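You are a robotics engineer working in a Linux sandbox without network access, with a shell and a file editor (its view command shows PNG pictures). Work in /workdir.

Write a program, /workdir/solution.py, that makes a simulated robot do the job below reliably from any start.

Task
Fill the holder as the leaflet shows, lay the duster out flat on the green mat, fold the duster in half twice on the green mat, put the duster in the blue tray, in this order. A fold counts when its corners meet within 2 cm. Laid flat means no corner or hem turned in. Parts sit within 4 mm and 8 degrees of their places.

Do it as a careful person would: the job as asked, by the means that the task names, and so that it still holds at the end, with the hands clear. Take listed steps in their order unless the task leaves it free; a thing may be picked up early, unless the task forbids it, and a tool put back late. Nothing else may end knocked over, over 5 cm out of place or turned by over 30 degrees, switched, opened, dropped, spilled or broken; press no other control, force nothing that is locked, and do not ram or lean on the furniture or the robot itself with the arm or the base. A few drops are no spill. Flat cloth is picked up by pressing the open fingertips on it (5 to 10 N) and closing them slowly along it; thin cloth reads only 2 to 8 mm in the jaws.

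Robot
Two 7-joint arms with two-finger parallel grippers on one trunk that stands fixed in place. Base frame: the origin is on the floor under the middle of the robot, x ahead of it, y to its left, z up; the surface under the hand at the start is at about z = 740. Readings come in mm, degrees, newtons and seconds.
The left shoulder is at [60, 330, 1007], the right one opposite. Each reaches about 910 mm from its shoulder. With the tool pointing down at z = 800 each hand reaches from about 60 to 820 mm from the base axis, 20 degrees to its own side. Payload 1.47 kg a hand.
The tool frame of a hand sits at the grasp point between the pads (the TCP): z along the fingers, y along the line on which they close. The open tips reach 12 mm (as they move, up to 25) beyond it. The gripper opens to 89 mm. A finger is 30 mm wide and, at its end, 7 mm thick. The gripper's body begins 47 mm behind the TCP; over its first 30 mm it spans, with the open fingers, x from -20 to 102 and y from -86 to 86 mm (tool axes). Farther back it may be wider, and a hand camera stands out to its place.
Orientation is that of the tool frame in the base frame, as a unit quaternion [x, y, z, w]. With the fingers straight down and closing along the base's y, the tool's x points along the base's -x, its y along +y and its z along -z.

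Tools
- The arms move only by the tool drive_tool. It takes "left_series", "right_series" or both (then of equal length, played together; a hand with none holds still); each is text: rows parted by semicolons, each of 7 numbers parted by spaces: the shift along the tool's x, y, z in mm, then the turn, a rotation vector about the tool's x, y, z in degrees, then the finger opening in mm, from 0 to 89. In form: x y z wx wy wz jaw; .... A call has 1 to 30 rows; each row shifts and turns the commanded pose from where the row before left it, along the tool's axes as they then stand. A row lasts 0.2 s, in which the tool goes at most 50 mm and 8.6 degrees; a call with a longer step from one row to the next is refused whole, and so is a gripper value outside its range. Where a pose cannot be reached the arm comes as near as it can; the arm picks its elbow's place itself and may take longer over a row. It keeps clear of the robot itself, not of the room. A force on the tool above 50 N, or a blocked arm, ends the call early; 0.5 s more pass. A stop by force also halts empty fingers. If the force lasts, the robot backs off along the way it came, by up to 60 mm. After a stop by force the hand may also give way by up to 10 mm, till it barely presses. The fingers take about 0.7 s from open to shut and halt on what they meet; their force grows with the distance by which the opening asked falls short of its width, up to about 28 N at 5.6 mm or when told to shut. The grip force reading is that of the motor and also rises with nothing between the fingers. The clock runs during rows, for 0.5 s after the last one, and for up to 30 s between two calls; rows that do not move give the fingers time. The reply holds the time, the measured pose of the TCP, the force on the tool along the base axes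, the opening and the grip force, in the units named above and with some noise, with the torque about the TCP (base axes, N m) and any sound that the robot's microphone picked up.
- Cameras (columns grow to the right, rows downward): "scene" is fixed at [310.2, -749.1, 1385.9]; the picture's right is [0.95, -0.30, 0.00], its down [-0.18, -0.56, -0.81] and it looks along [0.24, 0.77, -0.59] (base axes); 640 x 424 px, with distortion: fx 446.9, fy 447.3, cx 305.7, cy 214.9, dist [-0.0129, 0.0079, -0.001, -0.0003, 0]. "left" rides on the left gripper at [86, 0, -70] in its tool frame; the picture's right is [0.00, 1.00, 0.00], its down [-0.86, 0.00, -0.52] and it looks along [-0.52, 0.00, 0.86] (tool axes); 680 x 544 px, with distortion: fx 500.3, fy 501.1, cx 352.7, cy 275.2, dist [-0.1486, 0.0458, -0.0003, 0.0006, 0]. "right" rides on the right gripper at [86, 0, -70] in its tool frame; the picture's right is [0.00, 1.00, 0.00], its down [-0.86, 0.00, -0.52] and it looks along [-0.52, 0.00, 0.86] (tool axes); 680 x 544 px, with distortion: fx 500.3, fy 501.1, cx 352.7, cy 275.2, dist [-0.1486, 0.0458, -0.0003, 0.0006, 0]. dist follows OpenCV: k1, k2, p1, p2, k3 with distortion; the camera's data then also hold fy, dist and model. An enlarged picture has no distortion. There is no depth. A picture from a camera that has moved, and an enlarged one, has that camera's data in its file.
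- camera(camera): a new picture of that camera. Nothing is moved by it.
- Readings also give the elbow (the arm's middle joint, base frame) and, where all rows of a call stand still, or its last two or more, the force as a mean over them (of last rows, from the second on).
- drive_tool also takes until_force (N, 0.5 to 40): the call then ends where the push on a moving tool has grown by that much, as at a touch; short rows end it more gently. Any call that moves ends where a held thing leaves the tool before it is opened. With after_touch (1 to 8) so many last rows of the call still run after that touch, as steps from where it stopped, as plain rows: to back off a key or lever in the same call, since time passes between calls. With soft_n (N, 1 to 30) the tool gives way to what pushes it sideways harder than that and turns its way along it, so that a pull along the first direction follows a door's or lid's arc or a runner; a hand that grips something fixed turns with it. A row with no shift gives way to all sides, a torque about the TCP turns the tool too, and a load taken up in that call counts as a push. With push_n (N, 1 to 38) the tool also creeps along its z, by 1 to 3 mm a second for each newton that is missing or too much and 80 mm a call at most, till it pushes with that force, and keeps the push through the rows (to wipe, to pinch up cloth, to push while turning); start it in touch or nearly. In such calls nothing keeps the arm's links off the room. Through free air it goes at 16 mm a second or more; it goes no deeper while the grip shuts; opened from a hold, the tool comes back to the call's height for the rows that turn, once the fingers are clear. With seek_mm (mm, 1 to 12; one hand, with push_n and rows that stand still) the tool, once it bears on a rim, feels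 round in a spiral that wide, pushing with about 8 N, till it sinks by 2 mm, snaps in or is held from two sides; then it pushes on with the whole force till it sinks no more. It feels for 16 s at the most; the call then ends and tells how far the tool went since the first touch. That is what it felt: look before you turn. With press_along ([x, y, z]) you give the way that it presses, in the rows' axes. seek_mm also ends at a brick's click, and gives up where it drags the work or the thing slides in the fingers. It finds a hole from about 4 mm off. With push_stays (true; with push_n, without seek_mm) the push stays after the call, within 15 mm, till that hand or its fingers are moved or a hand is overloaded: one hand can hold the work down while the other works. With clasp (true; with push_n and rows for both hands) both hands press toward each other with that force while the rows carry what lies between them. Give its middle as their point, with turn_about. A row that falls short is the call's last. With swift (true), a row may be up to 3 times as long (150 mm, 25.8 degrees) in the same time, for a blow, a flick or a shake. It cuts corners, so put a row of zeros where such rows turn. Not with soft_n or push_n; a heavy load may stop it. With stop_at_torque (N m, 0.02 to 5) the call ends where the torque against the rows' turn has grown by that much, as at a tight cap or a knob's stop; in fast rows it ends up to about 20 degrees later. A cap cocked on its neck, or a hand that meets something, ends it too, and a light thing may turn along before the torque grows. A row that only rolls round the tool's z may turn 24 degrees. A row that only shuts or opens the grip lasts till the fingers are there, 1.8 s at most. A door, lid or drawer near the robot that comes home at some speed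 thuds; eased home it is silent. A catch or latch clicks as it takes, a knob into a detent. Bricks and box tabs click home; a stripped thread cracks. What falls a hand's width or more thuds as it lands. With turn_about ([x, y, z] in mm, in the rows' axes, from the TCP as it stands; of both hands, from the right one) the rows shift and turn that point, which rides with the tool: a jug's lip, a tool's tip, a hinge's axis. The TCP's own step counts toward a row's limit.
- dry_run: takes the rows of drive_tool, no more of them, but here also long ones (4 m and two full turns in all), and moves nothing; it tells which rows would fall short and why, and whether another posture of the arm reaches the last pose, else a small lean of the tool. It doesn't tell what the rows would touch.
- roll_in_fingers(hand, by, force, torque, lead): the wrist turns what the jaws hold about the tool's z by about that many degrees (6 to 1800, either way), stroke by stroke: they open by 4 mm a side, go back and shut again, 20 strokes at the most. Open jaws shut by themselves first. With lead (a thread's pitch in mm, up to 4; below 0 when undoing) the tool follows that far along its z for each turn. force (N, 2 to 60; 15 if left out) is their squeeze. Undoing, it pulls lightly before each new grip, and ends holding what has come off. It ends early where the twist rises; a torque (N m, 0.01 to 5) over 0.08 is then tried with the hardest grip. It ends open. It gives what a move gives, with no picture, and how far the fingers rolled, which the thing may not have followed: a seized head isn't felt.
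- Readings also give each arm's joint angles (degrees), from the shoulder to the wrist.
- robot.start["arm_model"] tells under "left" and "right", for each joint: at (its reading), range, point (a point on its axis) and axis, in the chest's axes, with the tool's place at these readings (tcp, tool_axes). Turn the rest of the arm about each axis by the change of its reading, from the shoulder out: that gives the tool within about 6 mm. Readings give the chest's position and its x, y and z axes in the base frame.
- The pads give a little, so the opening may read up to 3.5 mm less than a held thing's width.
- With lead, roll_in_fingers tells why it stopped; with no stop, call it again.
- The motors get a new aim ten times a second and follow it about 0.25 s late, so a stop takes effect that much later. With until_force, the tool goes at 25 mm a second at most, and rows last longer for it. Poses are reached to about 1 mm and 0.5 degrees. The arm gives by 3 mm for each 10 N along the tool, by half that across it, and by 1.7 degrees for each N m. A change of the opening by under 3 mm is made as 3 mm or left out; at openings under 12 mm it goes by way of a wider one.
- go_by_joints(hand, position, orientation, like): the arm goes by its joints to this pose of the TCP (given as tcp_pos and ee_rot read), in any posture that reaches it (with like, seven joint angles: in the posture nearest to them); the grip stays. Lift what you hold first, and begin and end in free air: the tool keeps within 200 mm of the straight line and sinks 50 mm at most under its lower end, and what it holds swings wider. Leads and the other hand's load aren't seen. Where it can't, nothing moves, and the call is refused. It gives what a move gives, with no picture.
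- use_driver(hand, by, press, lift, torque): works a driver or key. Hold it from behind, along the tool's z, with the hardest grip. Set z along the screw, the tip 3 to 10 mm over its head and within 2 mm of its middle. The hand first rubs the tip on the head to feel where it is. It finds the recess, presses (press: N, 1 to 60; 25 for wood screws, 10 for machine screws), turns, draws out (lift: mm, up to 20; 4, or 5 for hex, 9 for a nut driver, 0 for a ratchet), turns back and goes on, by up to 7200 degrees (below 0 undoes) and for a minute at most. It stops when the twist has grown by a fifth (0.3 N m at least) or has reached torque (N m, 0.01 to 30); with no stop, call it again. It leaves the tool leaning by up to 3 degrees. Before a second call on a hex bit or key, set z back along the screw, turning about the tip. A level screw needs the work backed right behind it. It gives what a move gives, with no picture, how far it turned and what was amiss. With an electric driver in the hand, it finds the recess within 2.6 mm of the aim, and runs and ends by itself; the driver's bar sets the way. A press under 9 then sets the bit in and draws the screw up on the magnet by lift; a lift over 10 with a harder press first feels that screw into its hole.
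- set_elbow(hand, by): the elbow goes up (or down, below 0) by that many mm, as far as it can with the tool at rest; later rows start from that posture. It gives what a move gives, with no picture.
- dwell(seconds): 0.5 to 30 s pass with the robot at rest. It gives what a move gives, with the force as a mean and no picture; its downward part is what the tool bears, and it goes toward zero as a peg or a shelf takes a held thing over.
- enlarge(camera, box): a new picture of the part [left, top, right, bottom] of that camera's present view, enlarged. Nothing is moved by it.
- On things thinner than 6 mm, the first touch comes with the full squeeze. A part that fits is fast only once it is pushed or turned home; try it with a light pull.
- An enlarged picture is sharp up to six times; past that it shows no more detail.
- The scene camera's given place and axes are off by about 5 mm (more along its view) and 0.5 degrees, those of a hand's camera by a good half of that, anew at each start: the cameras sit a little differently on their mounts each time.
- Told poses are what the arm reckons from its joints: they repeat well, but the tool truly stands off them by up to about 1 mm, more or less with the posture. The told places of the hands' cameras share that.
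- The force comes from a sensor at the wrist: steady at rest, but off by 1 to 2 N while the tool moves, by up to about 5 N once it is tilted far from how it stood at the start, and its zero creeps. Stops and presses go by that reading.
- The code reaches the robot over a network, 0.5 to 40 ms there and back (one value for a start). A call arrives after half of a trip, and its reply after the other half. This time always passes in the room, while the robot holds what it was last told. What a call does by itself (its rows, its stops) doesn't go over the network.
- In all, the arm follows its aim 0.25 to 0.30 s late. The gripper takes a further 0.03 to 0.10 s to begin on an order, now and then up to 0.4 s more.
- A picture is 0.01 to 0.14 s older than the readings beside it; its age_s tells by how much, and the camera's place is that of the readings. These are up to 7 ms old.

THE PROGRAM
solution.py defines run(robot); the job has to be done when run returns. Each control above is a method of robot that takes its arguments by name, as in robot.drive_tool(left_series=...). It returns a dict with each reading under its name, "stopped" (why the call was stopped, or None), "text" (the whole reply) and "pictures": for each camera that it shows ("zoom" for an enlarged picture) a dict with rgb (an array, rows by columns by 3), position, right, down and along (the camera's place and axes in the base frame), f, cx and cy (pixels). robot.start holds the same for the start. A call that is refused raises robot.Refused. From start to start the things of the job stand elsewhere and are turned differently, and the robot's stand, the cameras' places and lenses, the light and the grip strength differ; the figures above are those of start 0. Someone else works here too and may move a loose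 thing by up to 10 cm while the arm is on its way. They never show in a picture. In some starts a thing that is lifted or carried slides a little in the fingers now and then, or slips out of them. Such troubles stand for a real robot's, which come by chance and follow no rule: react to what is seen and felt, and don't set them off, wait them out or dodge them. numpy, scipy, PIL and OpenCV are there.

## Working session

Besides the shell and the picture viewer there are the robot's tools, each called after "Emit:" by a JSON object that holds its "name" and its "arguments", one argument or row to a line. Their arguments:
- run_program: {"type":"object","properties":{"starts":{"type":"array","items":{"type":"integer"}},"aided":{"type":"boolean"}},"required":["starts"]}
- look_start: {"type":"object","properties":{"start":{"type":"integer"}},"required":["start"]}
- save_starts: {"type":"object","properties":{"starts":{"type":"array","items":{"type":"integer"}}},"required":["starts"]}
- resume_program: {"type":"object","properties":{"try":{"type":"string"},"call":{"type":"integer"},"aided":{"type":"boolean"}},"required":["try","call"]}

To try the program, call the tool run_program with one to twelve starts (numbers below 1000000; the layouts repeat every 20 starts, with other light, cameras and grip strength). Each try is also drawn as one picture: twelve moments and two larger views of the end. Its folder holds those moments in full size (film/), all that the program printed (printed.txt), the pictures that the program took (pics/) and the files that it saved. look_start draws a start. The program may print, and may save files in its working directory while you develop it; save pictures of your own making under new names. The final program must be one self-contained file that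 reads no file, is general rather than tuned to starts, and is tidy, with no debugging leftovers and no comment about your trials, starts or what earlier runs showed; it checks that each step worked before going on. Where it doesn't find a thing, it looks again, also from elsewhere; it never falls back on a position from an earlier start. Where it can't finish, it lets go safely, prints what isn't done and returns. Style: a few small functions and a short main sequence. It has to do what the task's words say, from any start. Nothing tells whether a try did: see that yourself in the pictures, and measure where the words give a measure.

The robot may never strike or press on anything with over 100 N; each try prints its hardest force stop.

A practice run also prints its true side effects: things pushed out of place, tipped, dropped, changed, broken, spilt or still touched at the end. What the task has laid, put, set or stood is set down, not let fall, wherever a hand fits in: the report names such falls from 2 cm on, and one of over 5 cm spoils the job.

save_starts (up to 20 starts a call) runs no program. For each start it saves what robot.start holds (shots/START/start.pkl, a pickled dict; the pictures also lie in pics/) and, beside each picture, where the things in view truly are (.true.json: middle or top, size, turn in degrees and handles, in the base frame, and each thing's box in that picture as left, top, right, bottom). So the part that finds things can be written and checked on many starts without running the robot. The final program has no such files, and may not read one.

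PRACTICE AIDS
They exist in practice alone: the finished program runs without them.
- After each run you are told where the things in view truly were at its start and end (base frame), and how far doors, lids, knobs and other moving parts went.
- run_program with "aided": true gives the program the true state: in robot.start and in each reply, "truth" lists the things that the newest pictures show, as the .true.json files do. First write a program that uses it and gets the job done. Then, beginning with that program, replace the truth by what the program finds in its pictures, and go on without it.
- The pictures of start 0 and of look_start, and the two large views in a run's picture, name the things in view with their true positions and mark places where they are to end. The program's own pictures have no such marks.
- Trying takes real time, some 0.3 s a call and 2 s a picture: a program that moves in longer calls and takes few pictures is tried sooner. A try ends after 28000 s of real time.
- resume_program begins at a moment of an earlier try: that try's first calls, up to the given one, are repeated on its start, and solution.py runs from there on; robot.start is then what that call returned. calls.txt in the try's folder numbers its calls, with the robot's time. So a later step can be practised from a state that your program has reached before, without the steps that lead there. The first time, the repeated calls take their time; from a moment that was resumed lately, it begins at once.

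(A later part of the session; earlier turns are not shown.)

View /workdir/v/scene0.jpg

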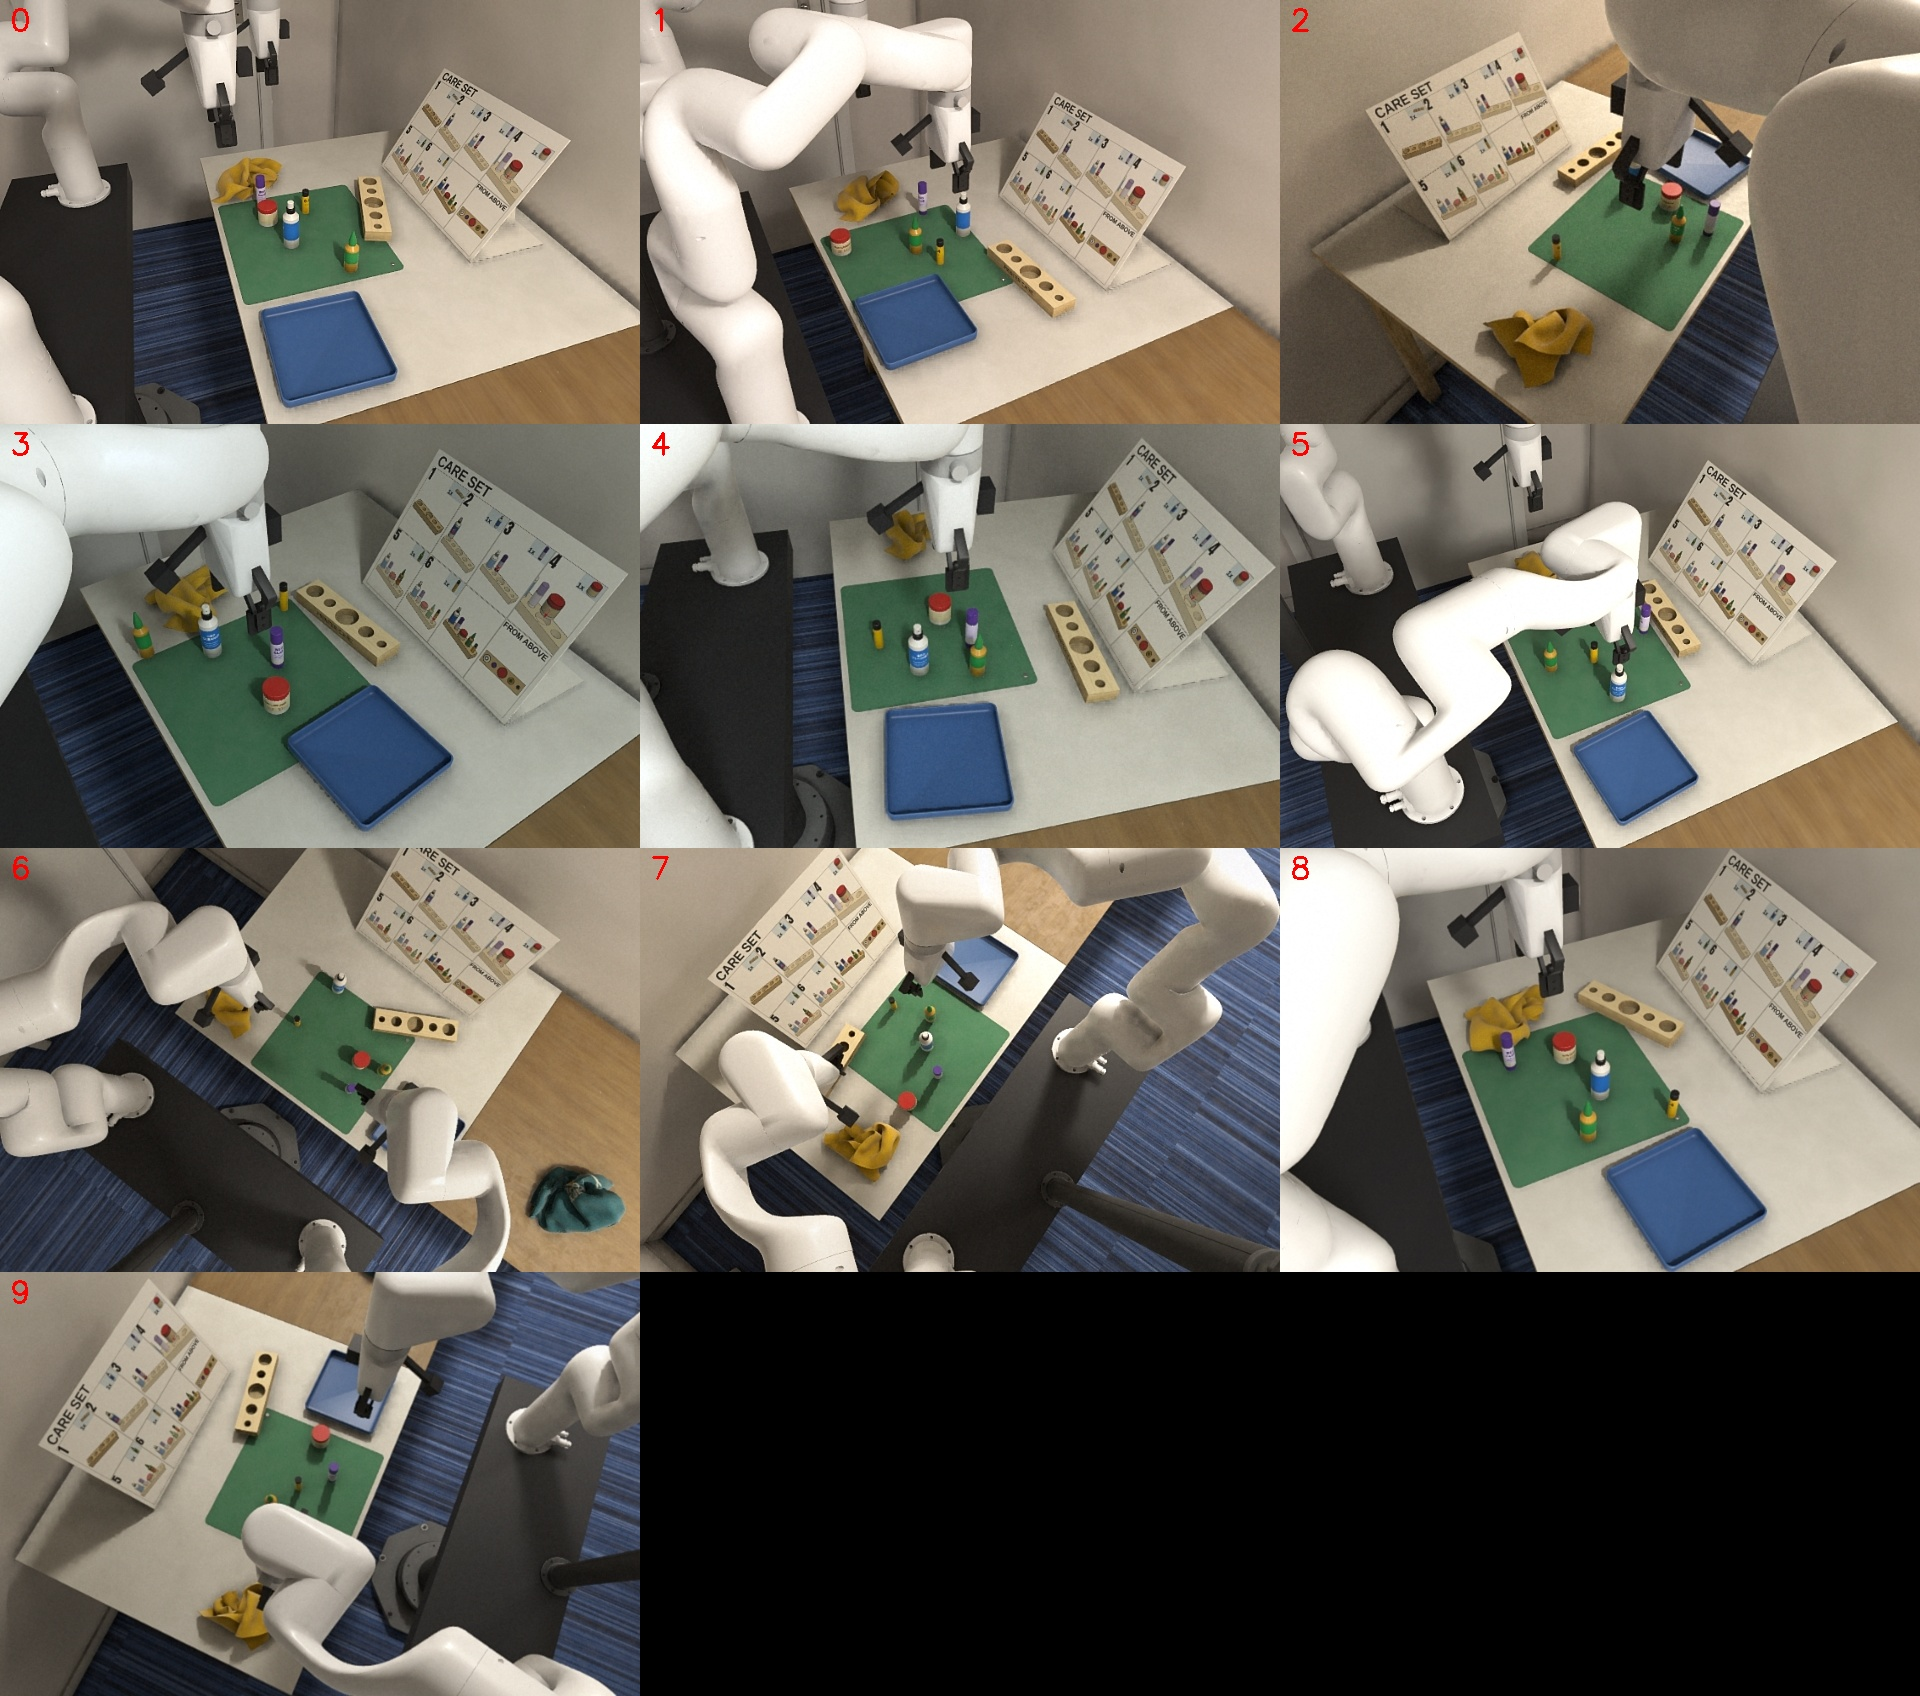

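View /workdir/v/scene1.jpg

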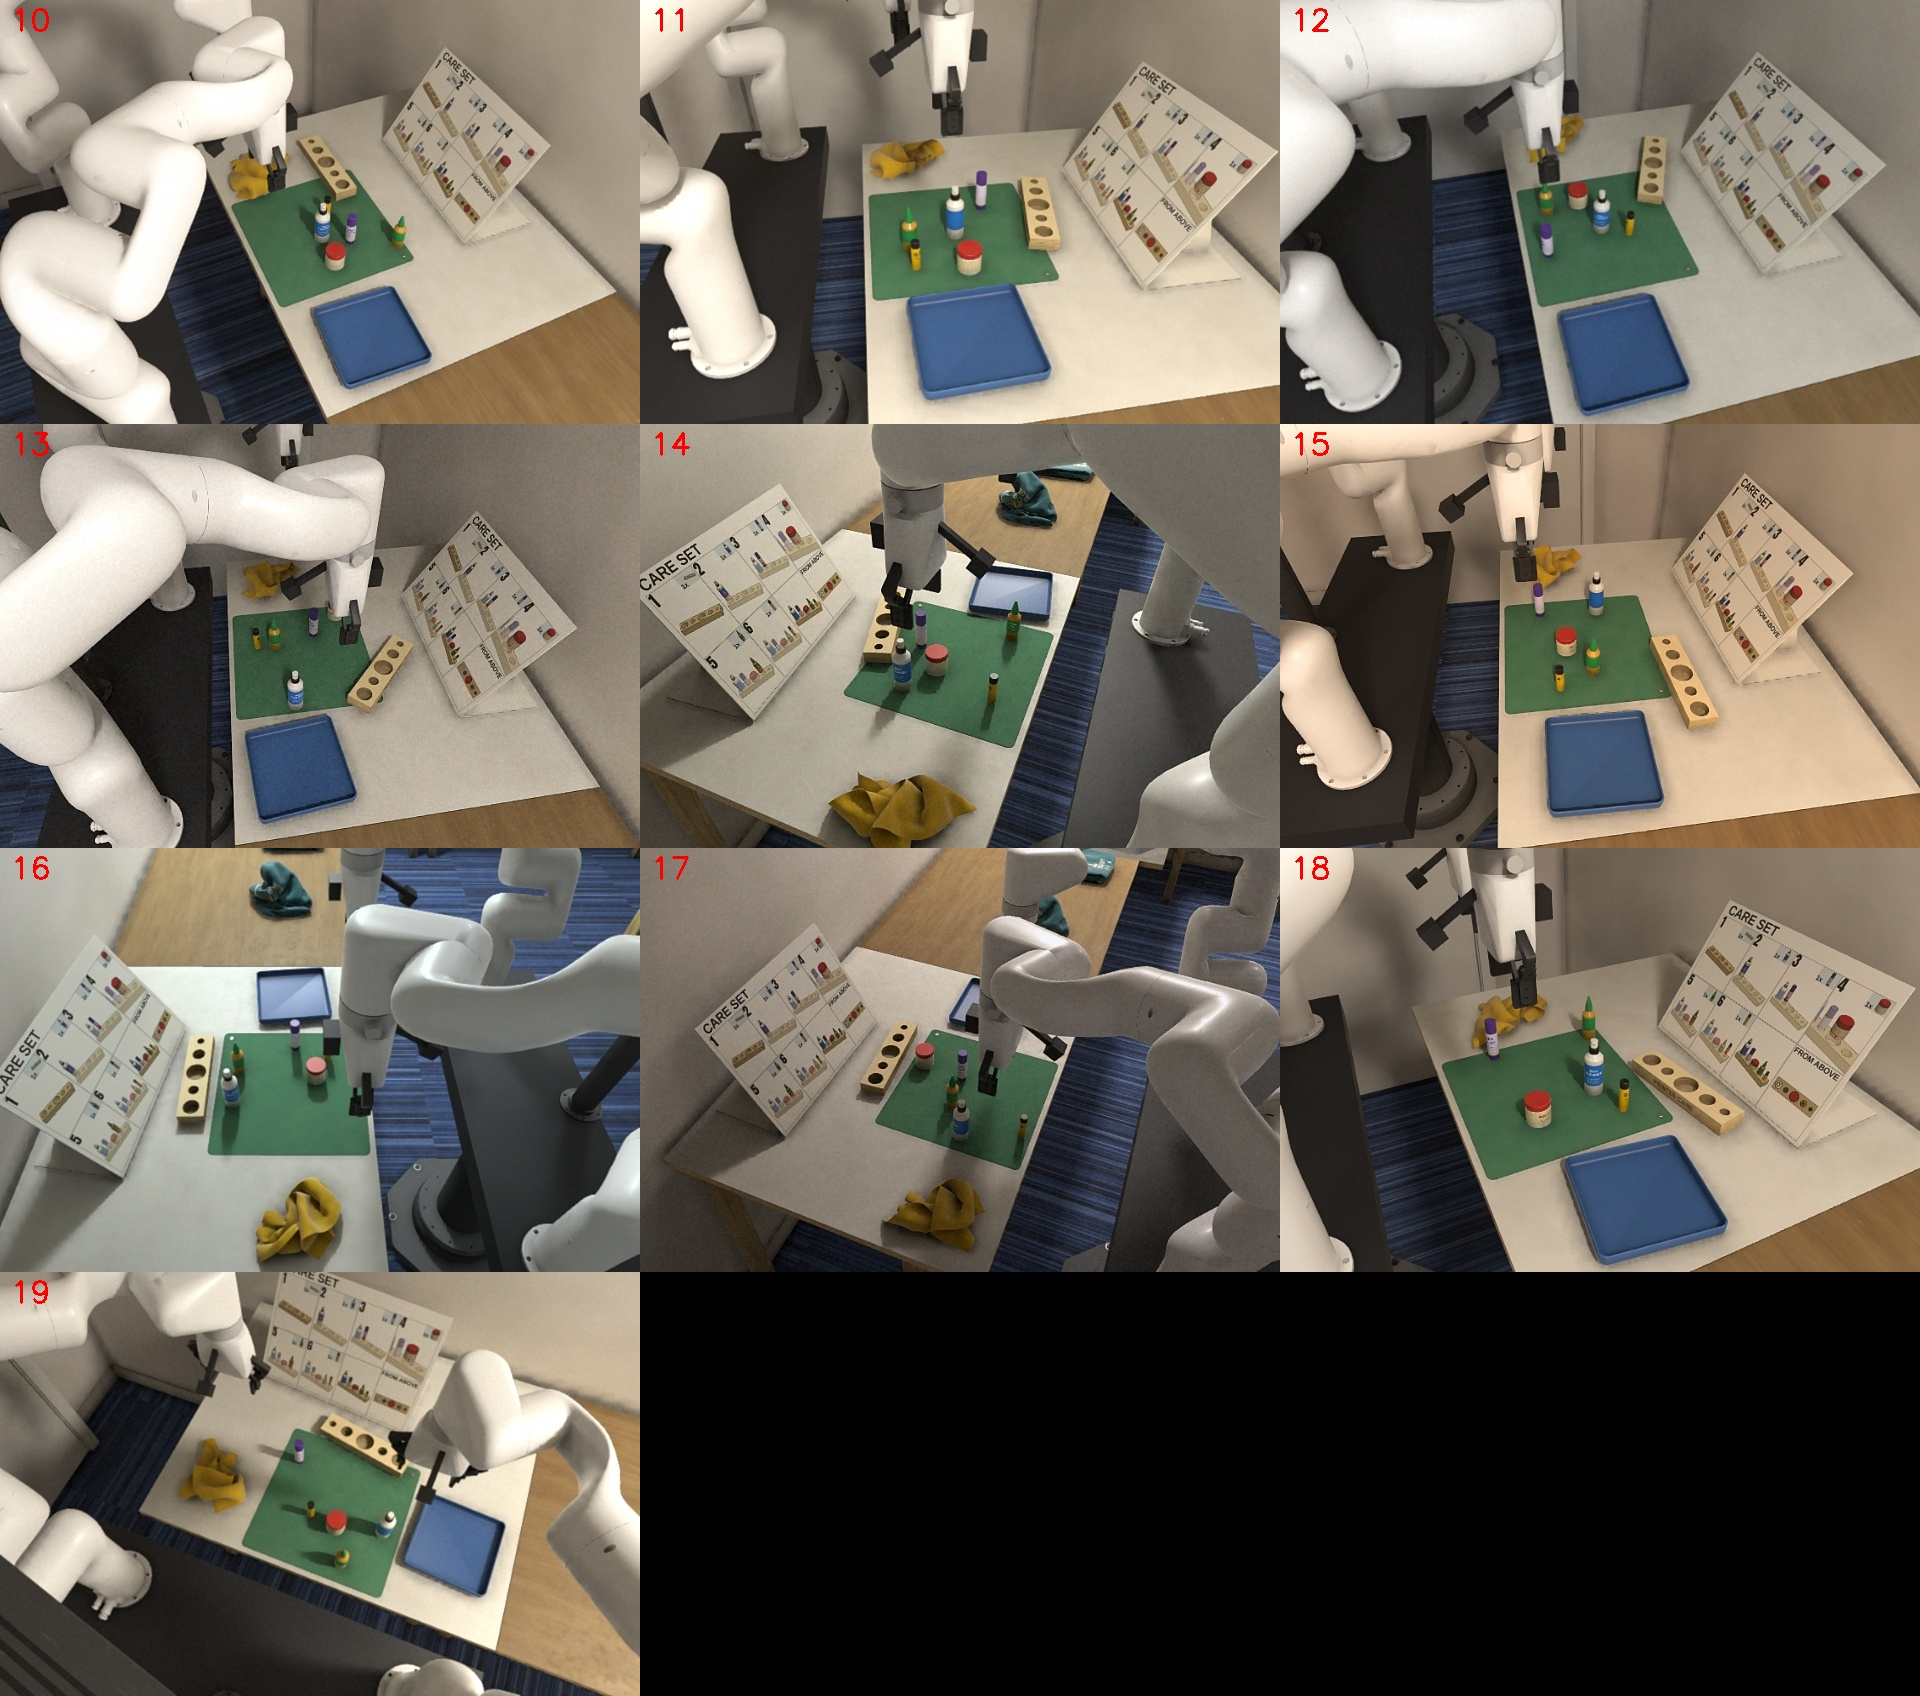

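```bash
cd /workdir && python3 -c "
import pickle,json
for i in range(20):
    s=pickle.load(open(f'shots/{i}/start.pkl','rb'))
    print('==',i,s['left_tcp_pos'],s['left_ee_rot'],s['right_tcp_pos'],s['right_ee_rot'],s['chest position'],s['pictures']['scene']['position'],s['pictures']['scene']['f'],s['pictures']['left']['f'],s['pictures']['left']['rgb'].shape)
    t=json.load(open(f'shots/{i}/pics/000_scene.true.json'))
    for o in t['things']:
        o.pop('box',0); print('   ',*[f'{k}={v}' if k!='name' else v for k,v in o.items()])
" | sed 's/\.0//g'; python3 -c "
import cv2,scipy,numpy;print(cv2.__version__,scipy.__version__,numpy.__version__)
import pkgutil;print([m.name for m in pkgutil.iter_modules() if 'site-packages' in str(m.module_finder)])"; which gcc g++ cc clang
```

```text
== 0 [550.2, 311.7, 1010.1] [-001, 1, 0, 001] [384.8, -73.4, 1066.7] [0, 1, 0, 0] [-0.1, -0.1, 1006.9] [ 310.2 -749.1 1385.9] 446.9 500.3 (544, 680, 3)
    wooden holder centre=[735, 40, 755] size=[232, 58, 27] yaw=-109 tilt=1 foot_top_z=[740, 770]
    spray bottle centre=[512, -22, 799] size=[34, 34, 114] yaw=-138 tilt=0 foot_top_z=[742, 856]
    glue stick centre=[481, 134, 786] size=[22, 22, 88] yaw=9 tilt=0 foot_top_z=[742, 830]
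    grease pot centre=[482, 75, 766] size=[45, 45, 48] yaw=149 tilt=0 foot_top_z=[742, 790]
    oil bottle centre=[607, -133, 791] size=[28, 28, 98] yaw=152 tilt=0 foot_top_z=[742, 840]
    nozzle tube centre=[577, 82, 774] size=[16, 16, 64] yaw=14 tilt=0 foot_top_z=[742, 806]
    duster centre=[469, 250, 759] corners=[[364, 202, 741], [453, 179, 751], [576, 292, 756], [402, 295, 748]] top_z=811 own_corners=[[576, 292, 756], [538, 220, 758], [364, 202, 741], [465, 319, 741]] lies_open=0.24
    green mat top=[547, 2, 742] size=[340, 340] yaw=-90
    blue tray top=[491, -302, 744] size=[182, 182] yaw=-92
    blue tray centre=[491, -302, 751] size=[190, 190, 22] yaw=-92 tilt=0 foot_top_z=[740, 762]
== 1 [413.3, 208.2, 1092.7] [-001, 1, 0, 0] [483.1, -110.6, 1018.2] [-001, 1, 0, 0] [-0, -0.1, 1007.1] [  78.2 -945.8 1569.2] 576.2 500.3 (544, 680, 3)
    wooden holder centre=[645, -175, 755] size=[232, 58, 27] yaw=-85 tilt=2 foot_top_z=[740, 769]
    spray bottle centre=[596, 41, 799] size=[34, 34, 114] yaw=-158 tilt=0 foot_top_z=[742, 856]
    glue stick centre=[544, 161, 786] size=[22, 22, 88] yaw=-54 tilt=0 foot_top_z=[742, 830]
    grease pot centre=[312, 103, 766] size=[45, 45, 48] yaw=0 tilt=0 foot_top_z=[742, 790]
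    oil bottle centre=[466, 25, 791] size=[28, 28, 98] yaw=-143 tilt=0 foot_top_z=[742, 840]
    nozzle tube centre=[498, -37, 774] size=[16, 16, 64] yaw=-76 tilt=0 foot_top_z=[742, 806]
    duster centre=[441, 281, 758] corners=[[343, 231, 741], [382, 195, 744], [536, 306, 754], [438, 368, 741]] top_z=796 own_corners=[[535, 306, 741], [487, 243, 763], [343, 231, 741], [438, 368, 741]] lies_open=0.25
    green mat top=[447, 2, 742] size=[340, 340] yaw=-90
    blue tray top=[372, -184, 746] size=[182, 182] yaw=-180
    blue tray centre=[372, -184, 753] size=[190, 190, 22] yaw=-180 tilt=1 foot_top_z=[740, 765]
    leaflet centre=[860, -62, 873] size=[420, 193, 265] yaw=-88 tilt=0 foot_top_z=[740, 1005]
== 2 [388.3, 50.7, 1092.4] [0, 1, 0, 0] [476.4, -362.8, 1011.2] [0, 1, 001, 0] [0.1, -0.1, 1007] [ 180.7  470.8 1472.7] 469.7 500.3 (544, 680, 3)
    wooden holder centre=[712, -310, 753] size=[232, 58, 27] yaw=84 tilt=0 foot_top_z=[740, 767]
    spray bottle centre=[587, -272, 799] size=[34, 34, 114] yaw=106 tilt=0 foot_top_z=[742, 856]
    glue stick centre=[379, -236, 786] size=[22, 22, 88] yaw=-35 tilt=0 foot_top_z=[742, 830]
    grease pot centre=[488, -268, 766] size=[45, 45, 48] yaw=171 tilt=0 foot_top_z=[742, 790]
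    oil bottle centre=[428, -183, 791] size=[28, 28, 98] yaw=-171 tilt=0 foot_top_z=[742, 840]
    nozzle tube centre=[599, 2, 774] size=[16, 16, 64] yaw=-75 tilt=0 foot_top_z=[742, 806]
    duster centre=[506, 167, 759] corners=[[419, 140, 742], [503, 96, 756], [609, 205, 751], [473, 249, 741]] top_z=800 own_corners=[[609, 205, 751], [570, 143, 752], [419, 140, 742], [473, 249, 741]] lies_open=0.23
    green mat top=[497, -148, 742] size=[340, 340] yaw=-90
    blue tray top=[496, -435, 744] size=[182, 182] yaw=-102
    blue tray centre=[496, -435, 751] size=[190, 190, 22] yaw=-102 tilt=0 foot_top_z=[740, 762]
== 3 [409.5, 215.5, 1029] [0, 1, 0, 0] [443.7, -131.3, 1031.9] [0, 1, 0, 0] [0, 0.1, 1007.2] [ 220.9 -634.1 1526. ] 576.2 500.3 (544, 680, 3)
    wooden holder centre=[716, -7, 753] size=[232, 58, 27] yaw=-84 tilt=0 foot_top_z=[740, 767]
    spray bottle centre=[468, 69, 799] size=[34, 34, 114] yaw=-14 tilt=0 foot_top_z=[742, 856]
    glue stick centre=[553, -25, 786] size=[22, 22, 88] yaw=-6 tilt=0 foot_top_z=[742, 830]
    grease pot centre=[505, -101, 766] size=[45, 45, 48] yaw=-39 tilt=0 foot_top_z=[742, 790]
    oil bottle centre=[363, 134, 790] size=[28, 28, 98] yaw=-144 tilt=6 foot_top_z=[739, 841]
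    nozzle tube centre=[641, 97, 774] size=[16, 16, 64] yaw=-147 tilt=0 foot_top_z=[742, 806]
    duster centre=[498, 218, 758] corners=[[417, 275, 745], [459, 132, 744], [567, 190, 757], [590, 275, 750]] top_z=787 own_corners=[[581, 281, 741], [567, 190, 757], [416, 181, 742], [417, 275, 745]] lies_open=0.25
    green mat top=[497, -48, 742] size=[340, 340] yaw=-90
    blue tray top=[574, -269, 745] size=[182, 182] yaw=-175
    blue tray centre=[574, -269, 752] size=[190, 190, 22] yaw=-175 tilt=1 foot_top_z=[740, 765]
== 4 [408.8, 215.1, 1092.7] [002, 1, 001, -001] [454.2, -88.7, 1023.1] [-001, 1, 0, 0] [-0, 0.1, 1007] [ 331.6 -662.5 1484.7] 516.2 500.3 (544, 680, 3)
    wooden holder centre=[714, -63, 753] size=[232, 58, 27] yaw=-91 tilt=0 foot_top_z=[740, 767]
    spray bottle centre=[408, -44, 799] size=[34, 34, 114] yaw=8 tilt=0 foot_top_z=[742, 856]
    glue stick centre=[516, -1, 786] size=[22, 22, 88] yaw=122 tilt=0 foot_top_z=[742, 830]
    grease pot centre=[472, 84, 766] size=[45, 45, 48] yaw=133 tilt=0 foot_top_z=[742, 790]
    oil bottle centre=[512, -69, 791] size=[28, 28, 98] yaw=103 tilt=0 foot_top_z=[742, 840]
    nozzle tube centre=[342, 30, 774] size=[16, 16, 64] yaw=-104 tilt=0 foot_top_z=[742, 806]
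    duster centre=[462, 377, 758] corners=[[382, 424, 755], [418, 292, 743], [515, 349, 741], [542, 450, 752]] top_z=794 own_corners=[[560, 432, 741], [527, 371, 775], [385, 333, 741], [382, 424, 755]] lies_open=0.23
    green mat top=[447, 52, 742] size=[340, 340] yaw=-90
    blue tray top=[418, -242, 744] size=[182, 182] yaw=-96
    blue tray centre=[418, -242, 751] size=[190, 190, 22] yaw=-96 tilt=0 foot_top_z=[740, 762]
== 5 [449.1, 111.7, 1047.9] [0, 1, -001, 001] [446.8, -312.4, 1021.9] [0, 1, 0, 0] [-0.2, 0.1, 1007] [ 139.6 -897.  1835.7] 576.2 500.3 (544, 680, 3)
    wooden holder centre=[708, -115, 753] size=[232, 58, 27] yaw=-90 tilt=0 foot_top_z=[740, 767]
    spray bottle centre=[499, -270, 799] size=[34, 34, 114] yaw=-20 tilt=0 foot_top_z=[742, 856]
    glue stick centre=[641, -125, 786] size=[22, 22, 88] yaw=-109 tilt=0 foot_top_z=[742, 830]
    grease pot centre=[543, -6, 766] size=[45, 45, 48] yaw=-28 tilt=0 foot_top_z=[742, 790]
    oil bottle centre=[392, -138, 791] size=[28, 28, 98] yaw=-173 tilt=0 foot_top_z=[742, 840]
    nozzle tube centre=[492, -158, 774] size=[16, 16, 64] yaw=109 tilt=0 foot_top_z=[742, 806]
    duster centre=[493, 168, 757] corners=[[402, 113, 741], [476, 87, 746], [597, 199, 741], [440, 248, 741]] top_z=786 own_corners=[[597, 199, 741], [546, 137, 764], [402, 113, 741], [440, 248, 741]] lies_open=0.26
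    green mat top=[497, -148, 742] size=[340, 340] yaw=-90
    blue tray top=[455, -442, 744] size=[182, 182] yaw=-84
    blue tray centre=[455, -442, 751] size=[190, 190, 22] yaw=-84 tilt=0 foot_top_z=[740, 762]
== 6 [432.8, 164.6, 1056.5] [0, 1, 0, 0] [409.4, -215.9, 1045.5] [0, 1, 0, 001] [0, 0, 1007] [ 317.5  -81.4 1819.8] 386.1 500.3 (544, 680, 3)
    wooden holder centre=[690, -190, 755] size=[232, 58, 27] yaw=118 tilt=1 foot_top_z=[740, 770]
    spray bottle centre=[652, 50, 799] size=[34, 34, 114] yaw=-73 tilt=0 foot_top_z=[742, 856]
    glue stick centre=[434, -146, 786] size=[22, 22, 88] yaw=-84 tilt=0 foot_top_z=[742, 830]
    grease pot centre=[517, -125, 766] size=[45, 45, 48] yaw=130 tilt=0 foot_top_z=[742, 790]
    oil bottle centre=[532, -191, 791] size=[28, 28, 98] yaw=27 tilt=0 foot_top_z=[742, 840]
    nozzle tube centre=[500, 81, 774] size=[16, 16, 64] yaw=-56 tilt=0 foot_top_z=[742, 806]
    duster centre=[437, 279, 758] corners=[[356, 197, 742], [405, 180, 744], [526, 344, 745], [407, 342, 741]] top_z=800 own_corners=[[526, 344, 745], [500, 270, 761], [356, 197, 742], [407, 342, 741]] lies_open=0.23
    green mat top=[497, -48, 742] size=[340, 340] yaw=-90
    blue tray top=[456, -364, 744] size=[182, 182] yaw=-91
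    blue tray centre=[456, -364, 751] size=[190, 190, 22] yaw=-91 tilt=0 foot_top_z=[740, 762]
== 7 [442, 138, 1048.2] [-001, 1, 0, 0] [426.6, -179.6, 1025.8] [-001, 1, 0, 0] [-0, 0.1, 1006.9] [ 199.2   71.8 1760.7] 385.6 500.3 (544, 680, 3)
    wooden holder centre=[558, 95, 755] size=[232, 58, 27] yaw=-83 tilt=1 foot_top_z=[740, 770]
    spray bottle centre=[392, -102, 799] size=[34, 34, 114] yaw=-12 tilt=0 foot_top_z=[742, 856]
    glue stick centre=[318, -52, 786] size=[22, 22, 88] yaw=144 tilt=0 foot_top_z=[742, 830]
    grease pot centre=[339, 52, 766] size=[45, 45, 48] yaw=-101 tilt=0 foot_top_z=[742, 790]
    oil bottle centre=[433, -170, 791] size=[28, 28, 98] yaw=-95 tilt=0 foot_top_z=[742, 840]
    nozzle tube centre=[532, -134, 774] size=[16, 16, 64] yaw=-4 tilt=0 foot_top_z=[742, 806]
    duster centre=[359, 206, 758] corners=[[284, 265, 748], [302, 134, 743], [430, 183, 755], [448, 265, 754]] top_z=790 own_corners=[[463, 247, 741], [430, 183, 755], [283, 197, 742], [284, 265, 748]] lies_open=0.23
    green mat top=[397, -98, 742] size=[340, 340] yaw=-90
    blue tray top=[430, -371, 744] size=[182, 182] yaw=-89
    blue tray centre=[430, -371, 751] size=[190, 190, 22] yaw=-89 tilt=0 foot_top_z=[740, 762]
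    leaflet centre=[753, -104, 873] size=[420, 193, 265] yaw=-89 tilt=0 foot_top_z=[740, 1005]
== 8 [366.5, 282.1, 1092.9] [0, 1, 001, 0] [388, -53.8, 1083.8] [0, 1, 001, 0] [0.1, 0.2, 1007] [ 212.  -631.8 1541. ] 546.5 500.3 (544, 680, 3)
    wooden holder centre=[639, 128, 755] size=[232, 58, 27] yaw=120 tilt=1 foot_top_z=[740, 770]
    spray bottle centre=[491, -40, 799] size=[34, 34, 114] yaw=121 tilt=0 foot_top_z=[742, 856]
    glue stick centre=[359, 94, 786] size=[22, 22, 88] yaw=10 tilt=0 foot_top_z=[742, 830]
    grease pot centre=[468, 77, 766] size=[45, 45, 48] yaw=24 tilt=0 foot_top_z=[742, 790]
    oil bottle centre=[432, -119, 791] size=[28, 28, 98] yaw=177 tilt=0 foot_top_z=[742, 840]
    nozzle tube centre=[590, -138, 774] size=[16, 16, 64] yaw=-81 tilt=0 foot_top_z=[742, 806]
    duster centre=[400, 218, 760] corners=[[311, 267, 749], [302, 165, 743], [470, 199, 761], [506, 271, 744]] top_z=799 own_corners=[[506, 271, 744], [470, 199, 761], [308, 176, 743], [311, 267, 749]] lies_open=0.25
    green mat top=[447, 2, 742] size=[340, 340] yaw=-90
    blue tray top=[525, -292, 744] size=[182, 182] yaw=-85
    blue tray centre=[525, -292, 751] size=[190, 190, 22] yaw=-85 tilt=0 foot_top_z=[740, 762]
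== 9 [471.3, 252.1, 1010.5] [-001, 1, 0, 0] [452.9, -96.4, 1051.7] [-001, 1, 0, 001] [-0.1, 0.2, 1007] [ 399.5  313.6 1757.3] 428.2 500.3 (544, 680, 3)
    wooden holder centre=[745, -141, 755] size=[232, 58, 27] yaw=102 tilt=1 foot_top_z=[740, 770]
    spray bottle centre=[504, 182, 799] size=[34, 34, 114] yaw=-51 tilt=0 foot_top_z=[742, 856]
    glue stick centre=[477, -7, 786] size=[22, 22, 88] yaw=-138 tilt=0 foot_top_z=[742, 830]
    grease pot centre=[543, -89, 766] size=[45, 45, 48] yaw=85 tilt=0 foot_top_z=[742, 790]
    oil bottle centre=[581, 118, 791] size=[28, 28, 98] yaw=139 tilt=0 foot_top_z=[742, 840]
    nozzle tube centre=[543, 47, 774] size=[16, 16, 64] yaw=-145 tilt=0 foot_top_z=[742, 806]
    duster centre=[529, 362, 760] corners=[[446, 305, 742], [500, 273, 744], [630, 409, 754], [484, 437, 741]] top_z=801 own_corners=[[630, 409, 754], [583, 338, 770], [446, 305, 742], [484, 437, 741]] lies_open=0.24
    green mat top=[547, 52, 742] size=[340, 340] yaw=-90
    blue tray top=[523, -245, 744] size=[182, 182] yaw=-90
    blue tray centre=[523, -245, 751] size=[190, 190, 22] yaw=-90 tilt=0 foot_top_z=[740, 762]
== 10 [450.1, 288, 1004] [0, 1, 0, 0] [389.4, -40.7, 1083.9] [-001, 1, 0, 0] [0.1, -0.2, 1007.1] [ 136.6 -780.4 1797.8] 576.2 500.3 (544, 680, 3)
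    wooden holder centre=[657, 242, 755] size=[232, 58, 27] yaw=91 tilt=1 foot_top_z=[740, 770]
    spray bottle centre=[544, 30, 799] size=[34, 34, 114] yaw=-5 tilt=0 foot_top_z=[742, 856]
    glue stick centre=[601, -8, 786] size=[22, 22, 88] yaw=-28 tilt=0 foot_top_z=[742, 830]
    grease pot centre=[539, -52, 766] size=[45, 45, 48] yaw=179 tilt=0 foot_top_z=[742, 790]
    oil bottle centre=[701, -60, 791] size=[28, 28, 98] yaw=166 tilt=0 foot_top_z=[742, 840]
    nozzle tube centre=[586, 90, 774] size=[16, 16, 64] yaw=-108 tilt=0 foot_top_z=[742, 806]
    duster centre=[490, 299, 756] corners=[[398, 242, 741], [473, 217, 744], [577, 350, 753], [433, 376, 742]] top_z=785 own_corners=[[583, 331, 741], [539, 268, 769], [398, 242, 741], [433, 376, 742]] lies_open=0.26
    green mat top=[547, 52, 742] size=[340, 340] yaw=-90
    blue tray top=[521, -259, 744] size=[182, 182] yaw=-94
    blue tray centre=[521, -259, 751] size=[190, 190, 22] yaw=-94 tilt=0 foot_top_z=[740, 762]
== 11 [374.5, 114, 1085.5] [0, 1, 0, 0] [420.2, -193.8, 1046.4] [-002, 1, -001, 002] [0.1, -0, 1007] [ 320.3 -870.1 1347.7] 482.6 500.3 (544, 680, 3)
    wooden holder centre=[635, -68, 755] size=[232, 58, 27] yaw=79 tilt=2 foot_top_z=[740, 770]
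    spray bottle centre=[449, -106, 799] size=[34, 34, 114] yaw=159 tilt=0 foot_top_z=[742, 856]
    glue stick centre=[520, -19, 786] size=[22, 22, 88] yaw=-121 tilt=0 foot_top_z=[742, 830]
    grease pot centre=[459, -209, 766] size=[45, 45, 48] yaw=-167 tilt=0 foot_top_z=[742, 790]
    oil bottle centre=[356, -137, 791] size=[28, 28, 98] yaw=180 tilt=0 foot_top_z=[742, 840]
    nozzle tube centre=[361, -195, 774] size=[16, 16, 64] yaw=28 tilt=0 foot_top_z=[742, 806]
    duster centre=[374, 212, 758] corners=[[281, 175, 742], [426, 178, 769], [481, 246, 742], [311, 282, 747]] top_z=791 own_corners=[[481, 246, 742], [426, 178, 769], [281, 175, 742], [311, 282, 747]] lies_open=0.25
    green mat top=[447, -98, 742] size=[340, 340] yaw=-90
    blue tray top=[433, -379, 744] size=[182, 182] yaw=-88
    blue tray centre=[433, -379, 751] size=[190, 190, 22] yaw=-88 tilt=0 foot_top_z=[740, 762]
== 12 [409.2, 216.6, 1093.1] [0, 1, 0, 0] [423.3, -187, 1045.1] [0, 1, 0, 001] [-0.1, 0.2, 1007] [ 358.5 -745.4 1497.7] 446.6 500.3 (544, 680, 3)
    wooden holder centre=[727, 61, 755] size=[232, 58, 27] yaw=67 tilt=1 foot_top_z=[740, 771]
    spray bottle centre=[549, -97, 799] size=[34, 34, 114] yaw=-25 tilt=0 foot_top_z=[742, 856]
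    glue stick centre=[420, -143, 786] size=[22, 22, 88] yaw=-91 tilt=0 foot_top_z=[742, 830]
    grease pot centre=[517, -5, 766] size=[45, 45, 48] yaw=117 tilt=0 foot_top_z=[742, 790]
    oil bottle centre=[440, -17, 791] size=[28, 28, 98] yaw=105 tilt=0 foot_top_z=[742, 840]
    nozzle tube centre=[606, -124, 774] size=[16, 16, 64] yaw=-112 tilt=0 foot_top_z=[742, 806]
    duster centre=[511, 262, 757] corners=[[447, 327, 750], [426, 171, 741], [525, 190, 745], [596, 326, 757]] top_z=791 own_corners=[[600, 311, 741], [558, 234, 769], [426, 171, 741], [447, 327, 750]] lies_open=0.25
    green mat top=[547, -98, 742] size=[340, 340] yaw=-90
    blue tray top=[505, -395, 744] size=[182, 182] yaw=-89
    blue tray centre=[505, -395, 751] size=[190, 190, 22] yaw=-89 tilt=0 foot_top_z=[740, 762]
== 13 [414.4, 368.6, 1079.4] [0, 1, 0, 0] [449.1, -111.3, 1015.1] [0, 1, 0, 0] [-0.2, 0, 1006.9] [ 302.4 -629.4 1531.9] 408.9 500.3 (544, 680, 3)
    wooden holder centre=[580, -41, 755] size=[232, 58, 27] yaw=47 tilt=1 foot_top_z=[740, 771]
    spray bottle centre=[363, -95, 799] size=[34, 34, 114] yaw=16 tilt=0 foot_top_z=[742, 856]
    glue stick centre=[439, 118, 786] size=[22, 22, 88] yaw=-61 tilt=0 foot_top_z=[742, 830]
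    grease pot centre=[511, 182, 766] size=[45, 45, 48] yaw=-85 tilt=0 foot_top_z=[742, 790]
    oil bottle centre=[335, 90, 791] size=[28, 28, 98] yaw=-101 tilt=0 foot_top_z=[742, 840]
    nozzle tube centre=[289, 94, 774] size=[16, 16, 64] yaw=67 tilt=0 foot_top_z=[742, 806]
    duster centre=[347, 359, 756] corners=[[267, 414, 753], [282, 288, 741], [406, 342, 767], [430, 425, 741]] top_z=790 own_corners=[[447, 404, 741], [406, 342, 767], [254, 318, 741], [267, 414, 753]] lies_open=0.24
    green mat top=[397, 52, 742] size=[340, 340] yaw=-90
    blue tray top=[347, -249, 744] size=[182, 182] yaw=-84
    blue tray centre=[347, -249, 751] size=[190, 190, 22] yaw=-84 tilt=0 foot_top_z=[740, 762]
    leaflet centre=[814, 25, 873] size=[420, 193, 265] yaw=-90 tilt=0 foot_top_z=[740, 1005]
== 14 [443.7, 131.2, 1010.7] [-001, 1, 0, 0] [406, -222.2, 1092.7] [-001, 1, 0, 0] [0.1, 0, 1006.7] [ 199.7  631.9 1392.2] 472.6 500.3 (544, 680, 3)
    wooden holder centre=[630, -93, 755] size=[232, 58, 27] yaw=108 tilt=2 foot_top_z=[740, 770]
    spray bottle centre=[517, 56, 799] size=[34, 34, 114] yaw=-180 tilt=0 foot_top_z=[742, 856]
    glue stick centre=[533, -66, 786] size=[22, 22, 88] yaw=7 tilt=0 foot_top_z=[742, 830]
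    grease pot centre=[475, -12, 766] size=[45, 45, 48] yaw=19 tilt=0 foot_top_z=[742, 790]
    oil bottle centre=[363, -170, 791] size=[28, 28, 98] yaw=-173 tilt=0 foot_top_z=[742, 840]
    nozzle tube centre=[346, 28, 774] size=[16, 16, 64] yaw=127 tilt=0 foot_top_z=[742, 806]
    duster centre=[413, 307, 757] corners=[[296, 252, 741], [489, 272, 765], [501, 339, 766], [363, 386, 744]] top_z=789 own_corners=[[494, 334, 741], [489, 272, 765], [296, 252, 741], [363, 386, 744]] lies_open=0.24
    green mat top=[447, -48, 742] size=[340, 340] yaw=-90
    blue tray top=[408, -331, 744] size=[182, 182] yaw=-80
    blue tray centre=[408, -331, 751] size=[190, 190, 22] yaw=-80 tilt=0 foot_top_z=[740, 762]
    leaflet centre=[838, 40, 873] size=[420, 193, 265] yaw=-85 tilt=0 foot_top_z=[740, 1005]
== 15 [442.8, 136.6, 1017] [-002, 1, 001, 0] [398.2, -234.5, 1081] [-002, 1, -001, 001] [0.1, 0, 1007.3] [ 409.3 -821.1 1455.8] 449.2 500.3 (544, 680, 3)
    wooden holder centre=[692, -232, 755] size=[232, 58, 27] yaw=95 tilt=2 foot_top_z=[740, 769]
    spray bottle centre=[551, 20, 799] size=[34, 34, 114] yaw=129 tilt=0 foot_top_z=[742, 856]
    glue stick centre=[414, 25, 786] size=[22, 22, 88] yaw=171 tilt=0 foot_top_z=[742, 830]
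    grease pot centre=[466, -104, 766] size=[45, 45, 48] yaw=67 tilt=0 foot_top_z=[742, 790]
    oil bottle centre=[515, -176, 791] size=[28, 28, 98] yaw=159 tilt=0 foot_top_z=[742, 840]
    nozzle tube centre=[442, -216, 774] size=[16, 16, 64] yaw=-52 tilt=0 foot_top_z=[742, 806]
    duster centre=[451, 213, 759] corners=[[416, 131, 746], [519, 191, 760], [547, 263, 741], [388, 284, 744]] top_z=792 own_corners=[[547, 263, 741], [519, 191, 760], [378, 194, 742], [388, 284, 744]] lies_open=0.22
    green mat top=[497, -98, 742] size=[340, 340] yaw=-90
    blue tray top=[496, -398, 744] size=[182, 182] yaw=-92
    blue tray centre=[496, -398, 751] size=[190, 190, 22] yaw=-92 tilt=0 foot_top_z=[740, 762]
== 16 [433.8, 160.1, 1047.2] [0, 1, 0, -001] [416.6, -201.4, 1052.5] [-001, 1, 001, 001] [0, 0.1, 1007] [ 511.1  564.8 1598.6] 461.6 500.3 (544, 680, 3)
    wooden holder centre=[763, -71, 753] size=[232, 58, 27] yaw=-88 tilt=0 foot_top_z=[740, 767]
    spray bottle centre=[675, -9, 799] size=[34, 34, 114] yaw=-139 tilt=0 foot_top_z=[742, 856]
    glue stick centre=[538, -169, 786] size=[22, 22, 88] yaw=-87 tilt=0 foot_top_z=[742, 830]
    grease pot centre=[489, -78, 766] size=[45, 45, 48] yaw=98 tilt=0 foot_top_z=[742, 790]
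    oil bottle centre=[669, -100, 791] size=[28, 28, 98] yaw=-45 tilt=0 foot_top_z=[742, 840]
    nozzle tube centre=[459, -139, 774] size=[16, 16, 64] yaw=-169 tilt=0 foot_top_z=[742, 806]
    duster centre=[524, 264, 758] corners=[[445, 235, 759], [491, 174, 742], [602, 280, 750], [591, 335, 751]] top_z=800 own_corners=[[584, 331, 741], [587, 248, 766], [446, 222, 742], [489, 330, 741]] lies_open=0.23
    green mat top=[547, -48, 742] size=[340, 340] yaw=-90
    blue tray top=[548, -347, 744] size=[182, 182] yaw=-84
    blue tray centre=[548, -347, 751] size=[190, 190, 22] yaw=-84 tilt=0 foot_top_z=[740, 762]
== 17 [440.3, 142.2, 1041.6] [-003, 1, -002, -002] [518.4, -217.4, 987.9] [-002, 1, -001, 0] [-0, -0.2, 1006.8] [ 259.6  826.  1759.1] 576.2 500.3 (544, 680, 3)
    wooden holder centre=[768, -71, 753] size=[232, 58, 27] yaw=-86 tilt=0 foot_top_z=[740, 767]
    spray bottle centre=[523, 82, 799] size=[34, 34, 114] yaw=127 tilt=0 foot_top_z=[742, 856]
    glue stick centre=[582, -78, 786] size=[22, 22, 88] yaw=-178 tilt=0 foot_top_z=[742, 830]
    grease pot centre=[685, -93, 766] size=[45, 45, 48] yaw=68 tilt=0 foot_top_z=[742, 790]
    oil bottle centre=[573, 7, 791] size=[28, 28, 98] yaw=37 tilt=0 foot_top_z=[742, 840]
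    nozzle tube centre=[399, 30, 774] size=[16, 16, 64] yaw=-145 tilt=0 foot_top_z=[742, 806]
    duster centre=[493, 279, 757] corners=[[411, 331, 741], [435, 209, 741], [560, 261, 761], [590, 335, 742]] top_z=787 own_corners=[[590, 335, 742], [560, 261, 761], [410, 240, 742], [411, 331, 741]] lies_open=0.24
    green mat top=[547, -48, 742] size=[340, 340] yaw=-90
    blue tray top=[595, -349, 744] size=[182, 182] yaw=-89
    blue tray centre=[595, -349, 751] size=[190, 190, 22] yaw=-89 tilt=0 foot_top_z=[740, 762]
== 18 [445.5, 125.5, 1009.8] [0, 1, 0, 0] [406.1, -220.3, 1046.6] [-001, 1, -001, 0] [-0.3, 0.2, 1006.9] [ 226.2 -838.  1381.4] 536.6 500.3 (544, 680, 3)
    wooden holder centre=[718, -214, 753] size=[232, 58, 27] yaw=-79 tilt=0 foot_top_z=[740, 767]
    spray bottle centre=[570, -135, 799] size=[34, 34, 114] yaw=-26 tilt=0 foot_top_z=[742, 856]
    glue stick centre=[432, 47, 786] size=[22, 22, 88] yaw=-43 tilt=0 foot_top_z=[742, 830]
    grease pot centre=[448, -167, 766] size=[45, 45, 48] yaw=41 tilt=0 foot_top_z=[742, 790]
    oil bottle centre=[640, 37, 791] size=[28, 28, 98] yaw=105 tilt=0 foot_top_z=[742, 840]
    nozzle tube centre=[596, -204, 774] size=[16, 16, 64] yaw=29 tilt=0 foot_top_z=[742, 806]
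    duster centre=[507, 184, 754] corners=[[398, 104, 741], [581, 147, 764], [599, 224, 758], [480, 267, 741]] top_z=790 own_corners=[[608, 199, 743], [581, 147, 764], [398, 104, 741], [480, 267, 741]] lies_open=0.25
    green mat top=[497, -98, 742] size=[340, 340] yaw=-90
    blue tray top=[525, -395, 744] size=[182, 182] yaw=-98
    blue tray centre=[525, -395, 751] size=[190, 190, 22] yaw=-98 tilt=0 foot_top_z=[740, 762]
== 19 [485.7, 222.3, 991.7] [-001, 1, 0, 001] [417, -201.3, 1019.9] [0, 1, 0, 0] [-0, -0.2, 1007] [  -5.1 -124.8 1740.8] 453.2 500.3 (544, 680, 3)
    wooden holder centre=[577, -64, 755] size=[232, 58, 27] yaw=78 tilt=2 foot_top_z=[740, 770]
    spray bottle centre=[378, -174, 799] size=[34, 34, 114] yaw=145 tilt=0 foot_top_z=[742, 856]
    glue stick centre=[481, 76, 786] size=[22, 22, 88] yaw=24 tilt=0 foot_top_z=[742, 830]
    grease pot centre=[350, -67, 766] size=[45, 45, 48] yaw=-48 tilt=0 foot_top_z=[742, 790]
    oil bottle centre=[273, -108, 791] size=[28, 28, 98] yaw=117 tilt=0 foot_top_z=[742, 840]
    nozzle tube centre=[358, -2, 774] size=[16, 16, 64] yaw=56 tilt=0 foot_top_z=[742, 806]
    duster centre=[361, 247, 758] corners=[[282, 308, 753], [312, 171, 741], [434, 222, 751], [444, 319, 752]] top_z=790 own_corners=[[461, 301, 741], [434, 222, 751], [275, 210, 742], [282, 308, 753]] lies_open=0.25
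    green mat top=[397, -48, 742] size=[340, 340] yaw=-90
    blue tray top=[409, -337, 744] size=[182, 182] yaw=-93
    blue tray centre=[409, -337, 751] size=[190, 190, 22] yaw=-93 tilt=0 foot_top_z=[740, 762]
    leaflet centre=[765, 54, 873] size=[420, 193, 265] yaw=-95 tilt=0 foot_top_z=[740, 1005]
4.12.0 1.16.1 2.3.5
['OpenGL', 'PIL', 'absl', 'etils', 'fsspec', 'glfw', 'importlib_resources', 'mujoco', 'numpy', 'scipy', 'typing_extensions', 'zipp']which: no gcc in (/usr/local/sbin:/usr/local/bin:/usr/sbin:/usr/bin:/sbin:/bin)
which: no g++ in (/usr/local/sbin:/usr/local/bin:/usr/sbin:/usr/bin:/sbin:/bin)
which: no cc in (/usr/local/sbin:/usr/local/bin:/usr/sbin:/usr/bin:/sbin:/bin)
which: no clang in (/usr/local/sbin:/usr/local/bin:/usr/sbin:/usr/bin:/sbin:/bin)
```

```bash
cd /workdir && cat > base.py <<'EOF'
import time, pickle
import cv2
import numpy as np
from scipy.spatial.transform import Rotation as Rot

DOWN = Rot.from_quat([0, 1, 0, 0])
def pose_rot(yaw=0.0, pitch=0.0):
    return Rot.from_euler('z', yaw, degrees=True) * Rot.from_euler('y', pitch, degrees=True) * DOWN

class R:
    def __init__(s, robot):
        s.r = robot; s.last = robot.start; s.n = 0
    def pos(s, h): return np.array(s.last[h + '_tcp_pos'])
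    def rot(s, h): return Rot.from_quat(s.last[h + '_ee_rot'])
    def move(s, h, p, r=None, jaw=89, step=45, hold=0, **kw):
        p0, r0 = s.pos(h), s.rot(h); r = r0 if r is None else r
        p = np.array(p, float)
        rv = (r0.inv() * r).as_rotvec(degrees=True)
        n = int(max(1, np.ceil(np.linalg.norm(p - p0) / step), np.ceil(np.linalg.norm(rv) / 8)))
        rows = []; rc = r0
        for i in range(n):
            d = rc.inv().apply((p - p0) / n)
            rows.append(' '.join('%.3f' % v for v in [*d, *(rv / n), jaw]))
            rc = rc * Rot.from_rotvec(rv / n, degrees=True)
        rows += ['0 0 0 0 0 0 %g' % jaw] * hold
        t = time.time()
        s.last = s.r.drive_tool(**{h + '_series': ';'.join(rows)}, **kw)
        print('move', h, p, '->', s.pos(h), s.last[h+'_joint angles'], s.last['stopped'], 'pics', list(s.last['pictures']), '%.1fs' % (time.time() - t), 'clock', s.last['clock'])
        return s.last
    def save(s, name, res):
        pickle.dump(res, open(name + '.pkl', 'wb'))
EOF
cat base.py - > solution.py <<'EOF'
def run(robot):
    b = R(robot)
    t=time.time()
    r = robot.enlarge(camera='scene', box=[370, 60, 580, 270]); print(time.time()-t, r['text'], {k:(v if k!='rgb' else v.shape) for k,v in r['pictures']['zoom'].items()})
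    r=b.move('right', [620, -20, 1000], pose_rot(0, -25))
    print(r['text'], list(r))
    t=time.time()
    r = robot.camera(camera='right'); print(time.time()-t, r['text'], list(r))
    for box in ([120,60,380,268],[340,60,600,268],[120,220,380,428],[340,220,600,428]):
        t=time.time()
        r = robot.enlarge(camera='right', box=box); print(time.time()-t, r['text'], {k:(v if k!='rgb' else v.shape) for k,v in r['pictures']['zoom'].items()})
    t=time.time()
    print(robot.dry_run(right_series='0 500 0 0 0 0 89; 0 0 0 0 0 170 89'), time.time()-t)
    t=time.time()
    robot.dwell(seconds=10); print(time.time()-t)
    r=b.move('right', [720, 40, 950], pose_rot(0, 20))
    r = robot.camera(camera='right')
    r=b.move('left', [470, 270, 950], pose_rot(0, 20))
    r = robot.camera(camera='left')
EOF
```

```text
(no output)
```

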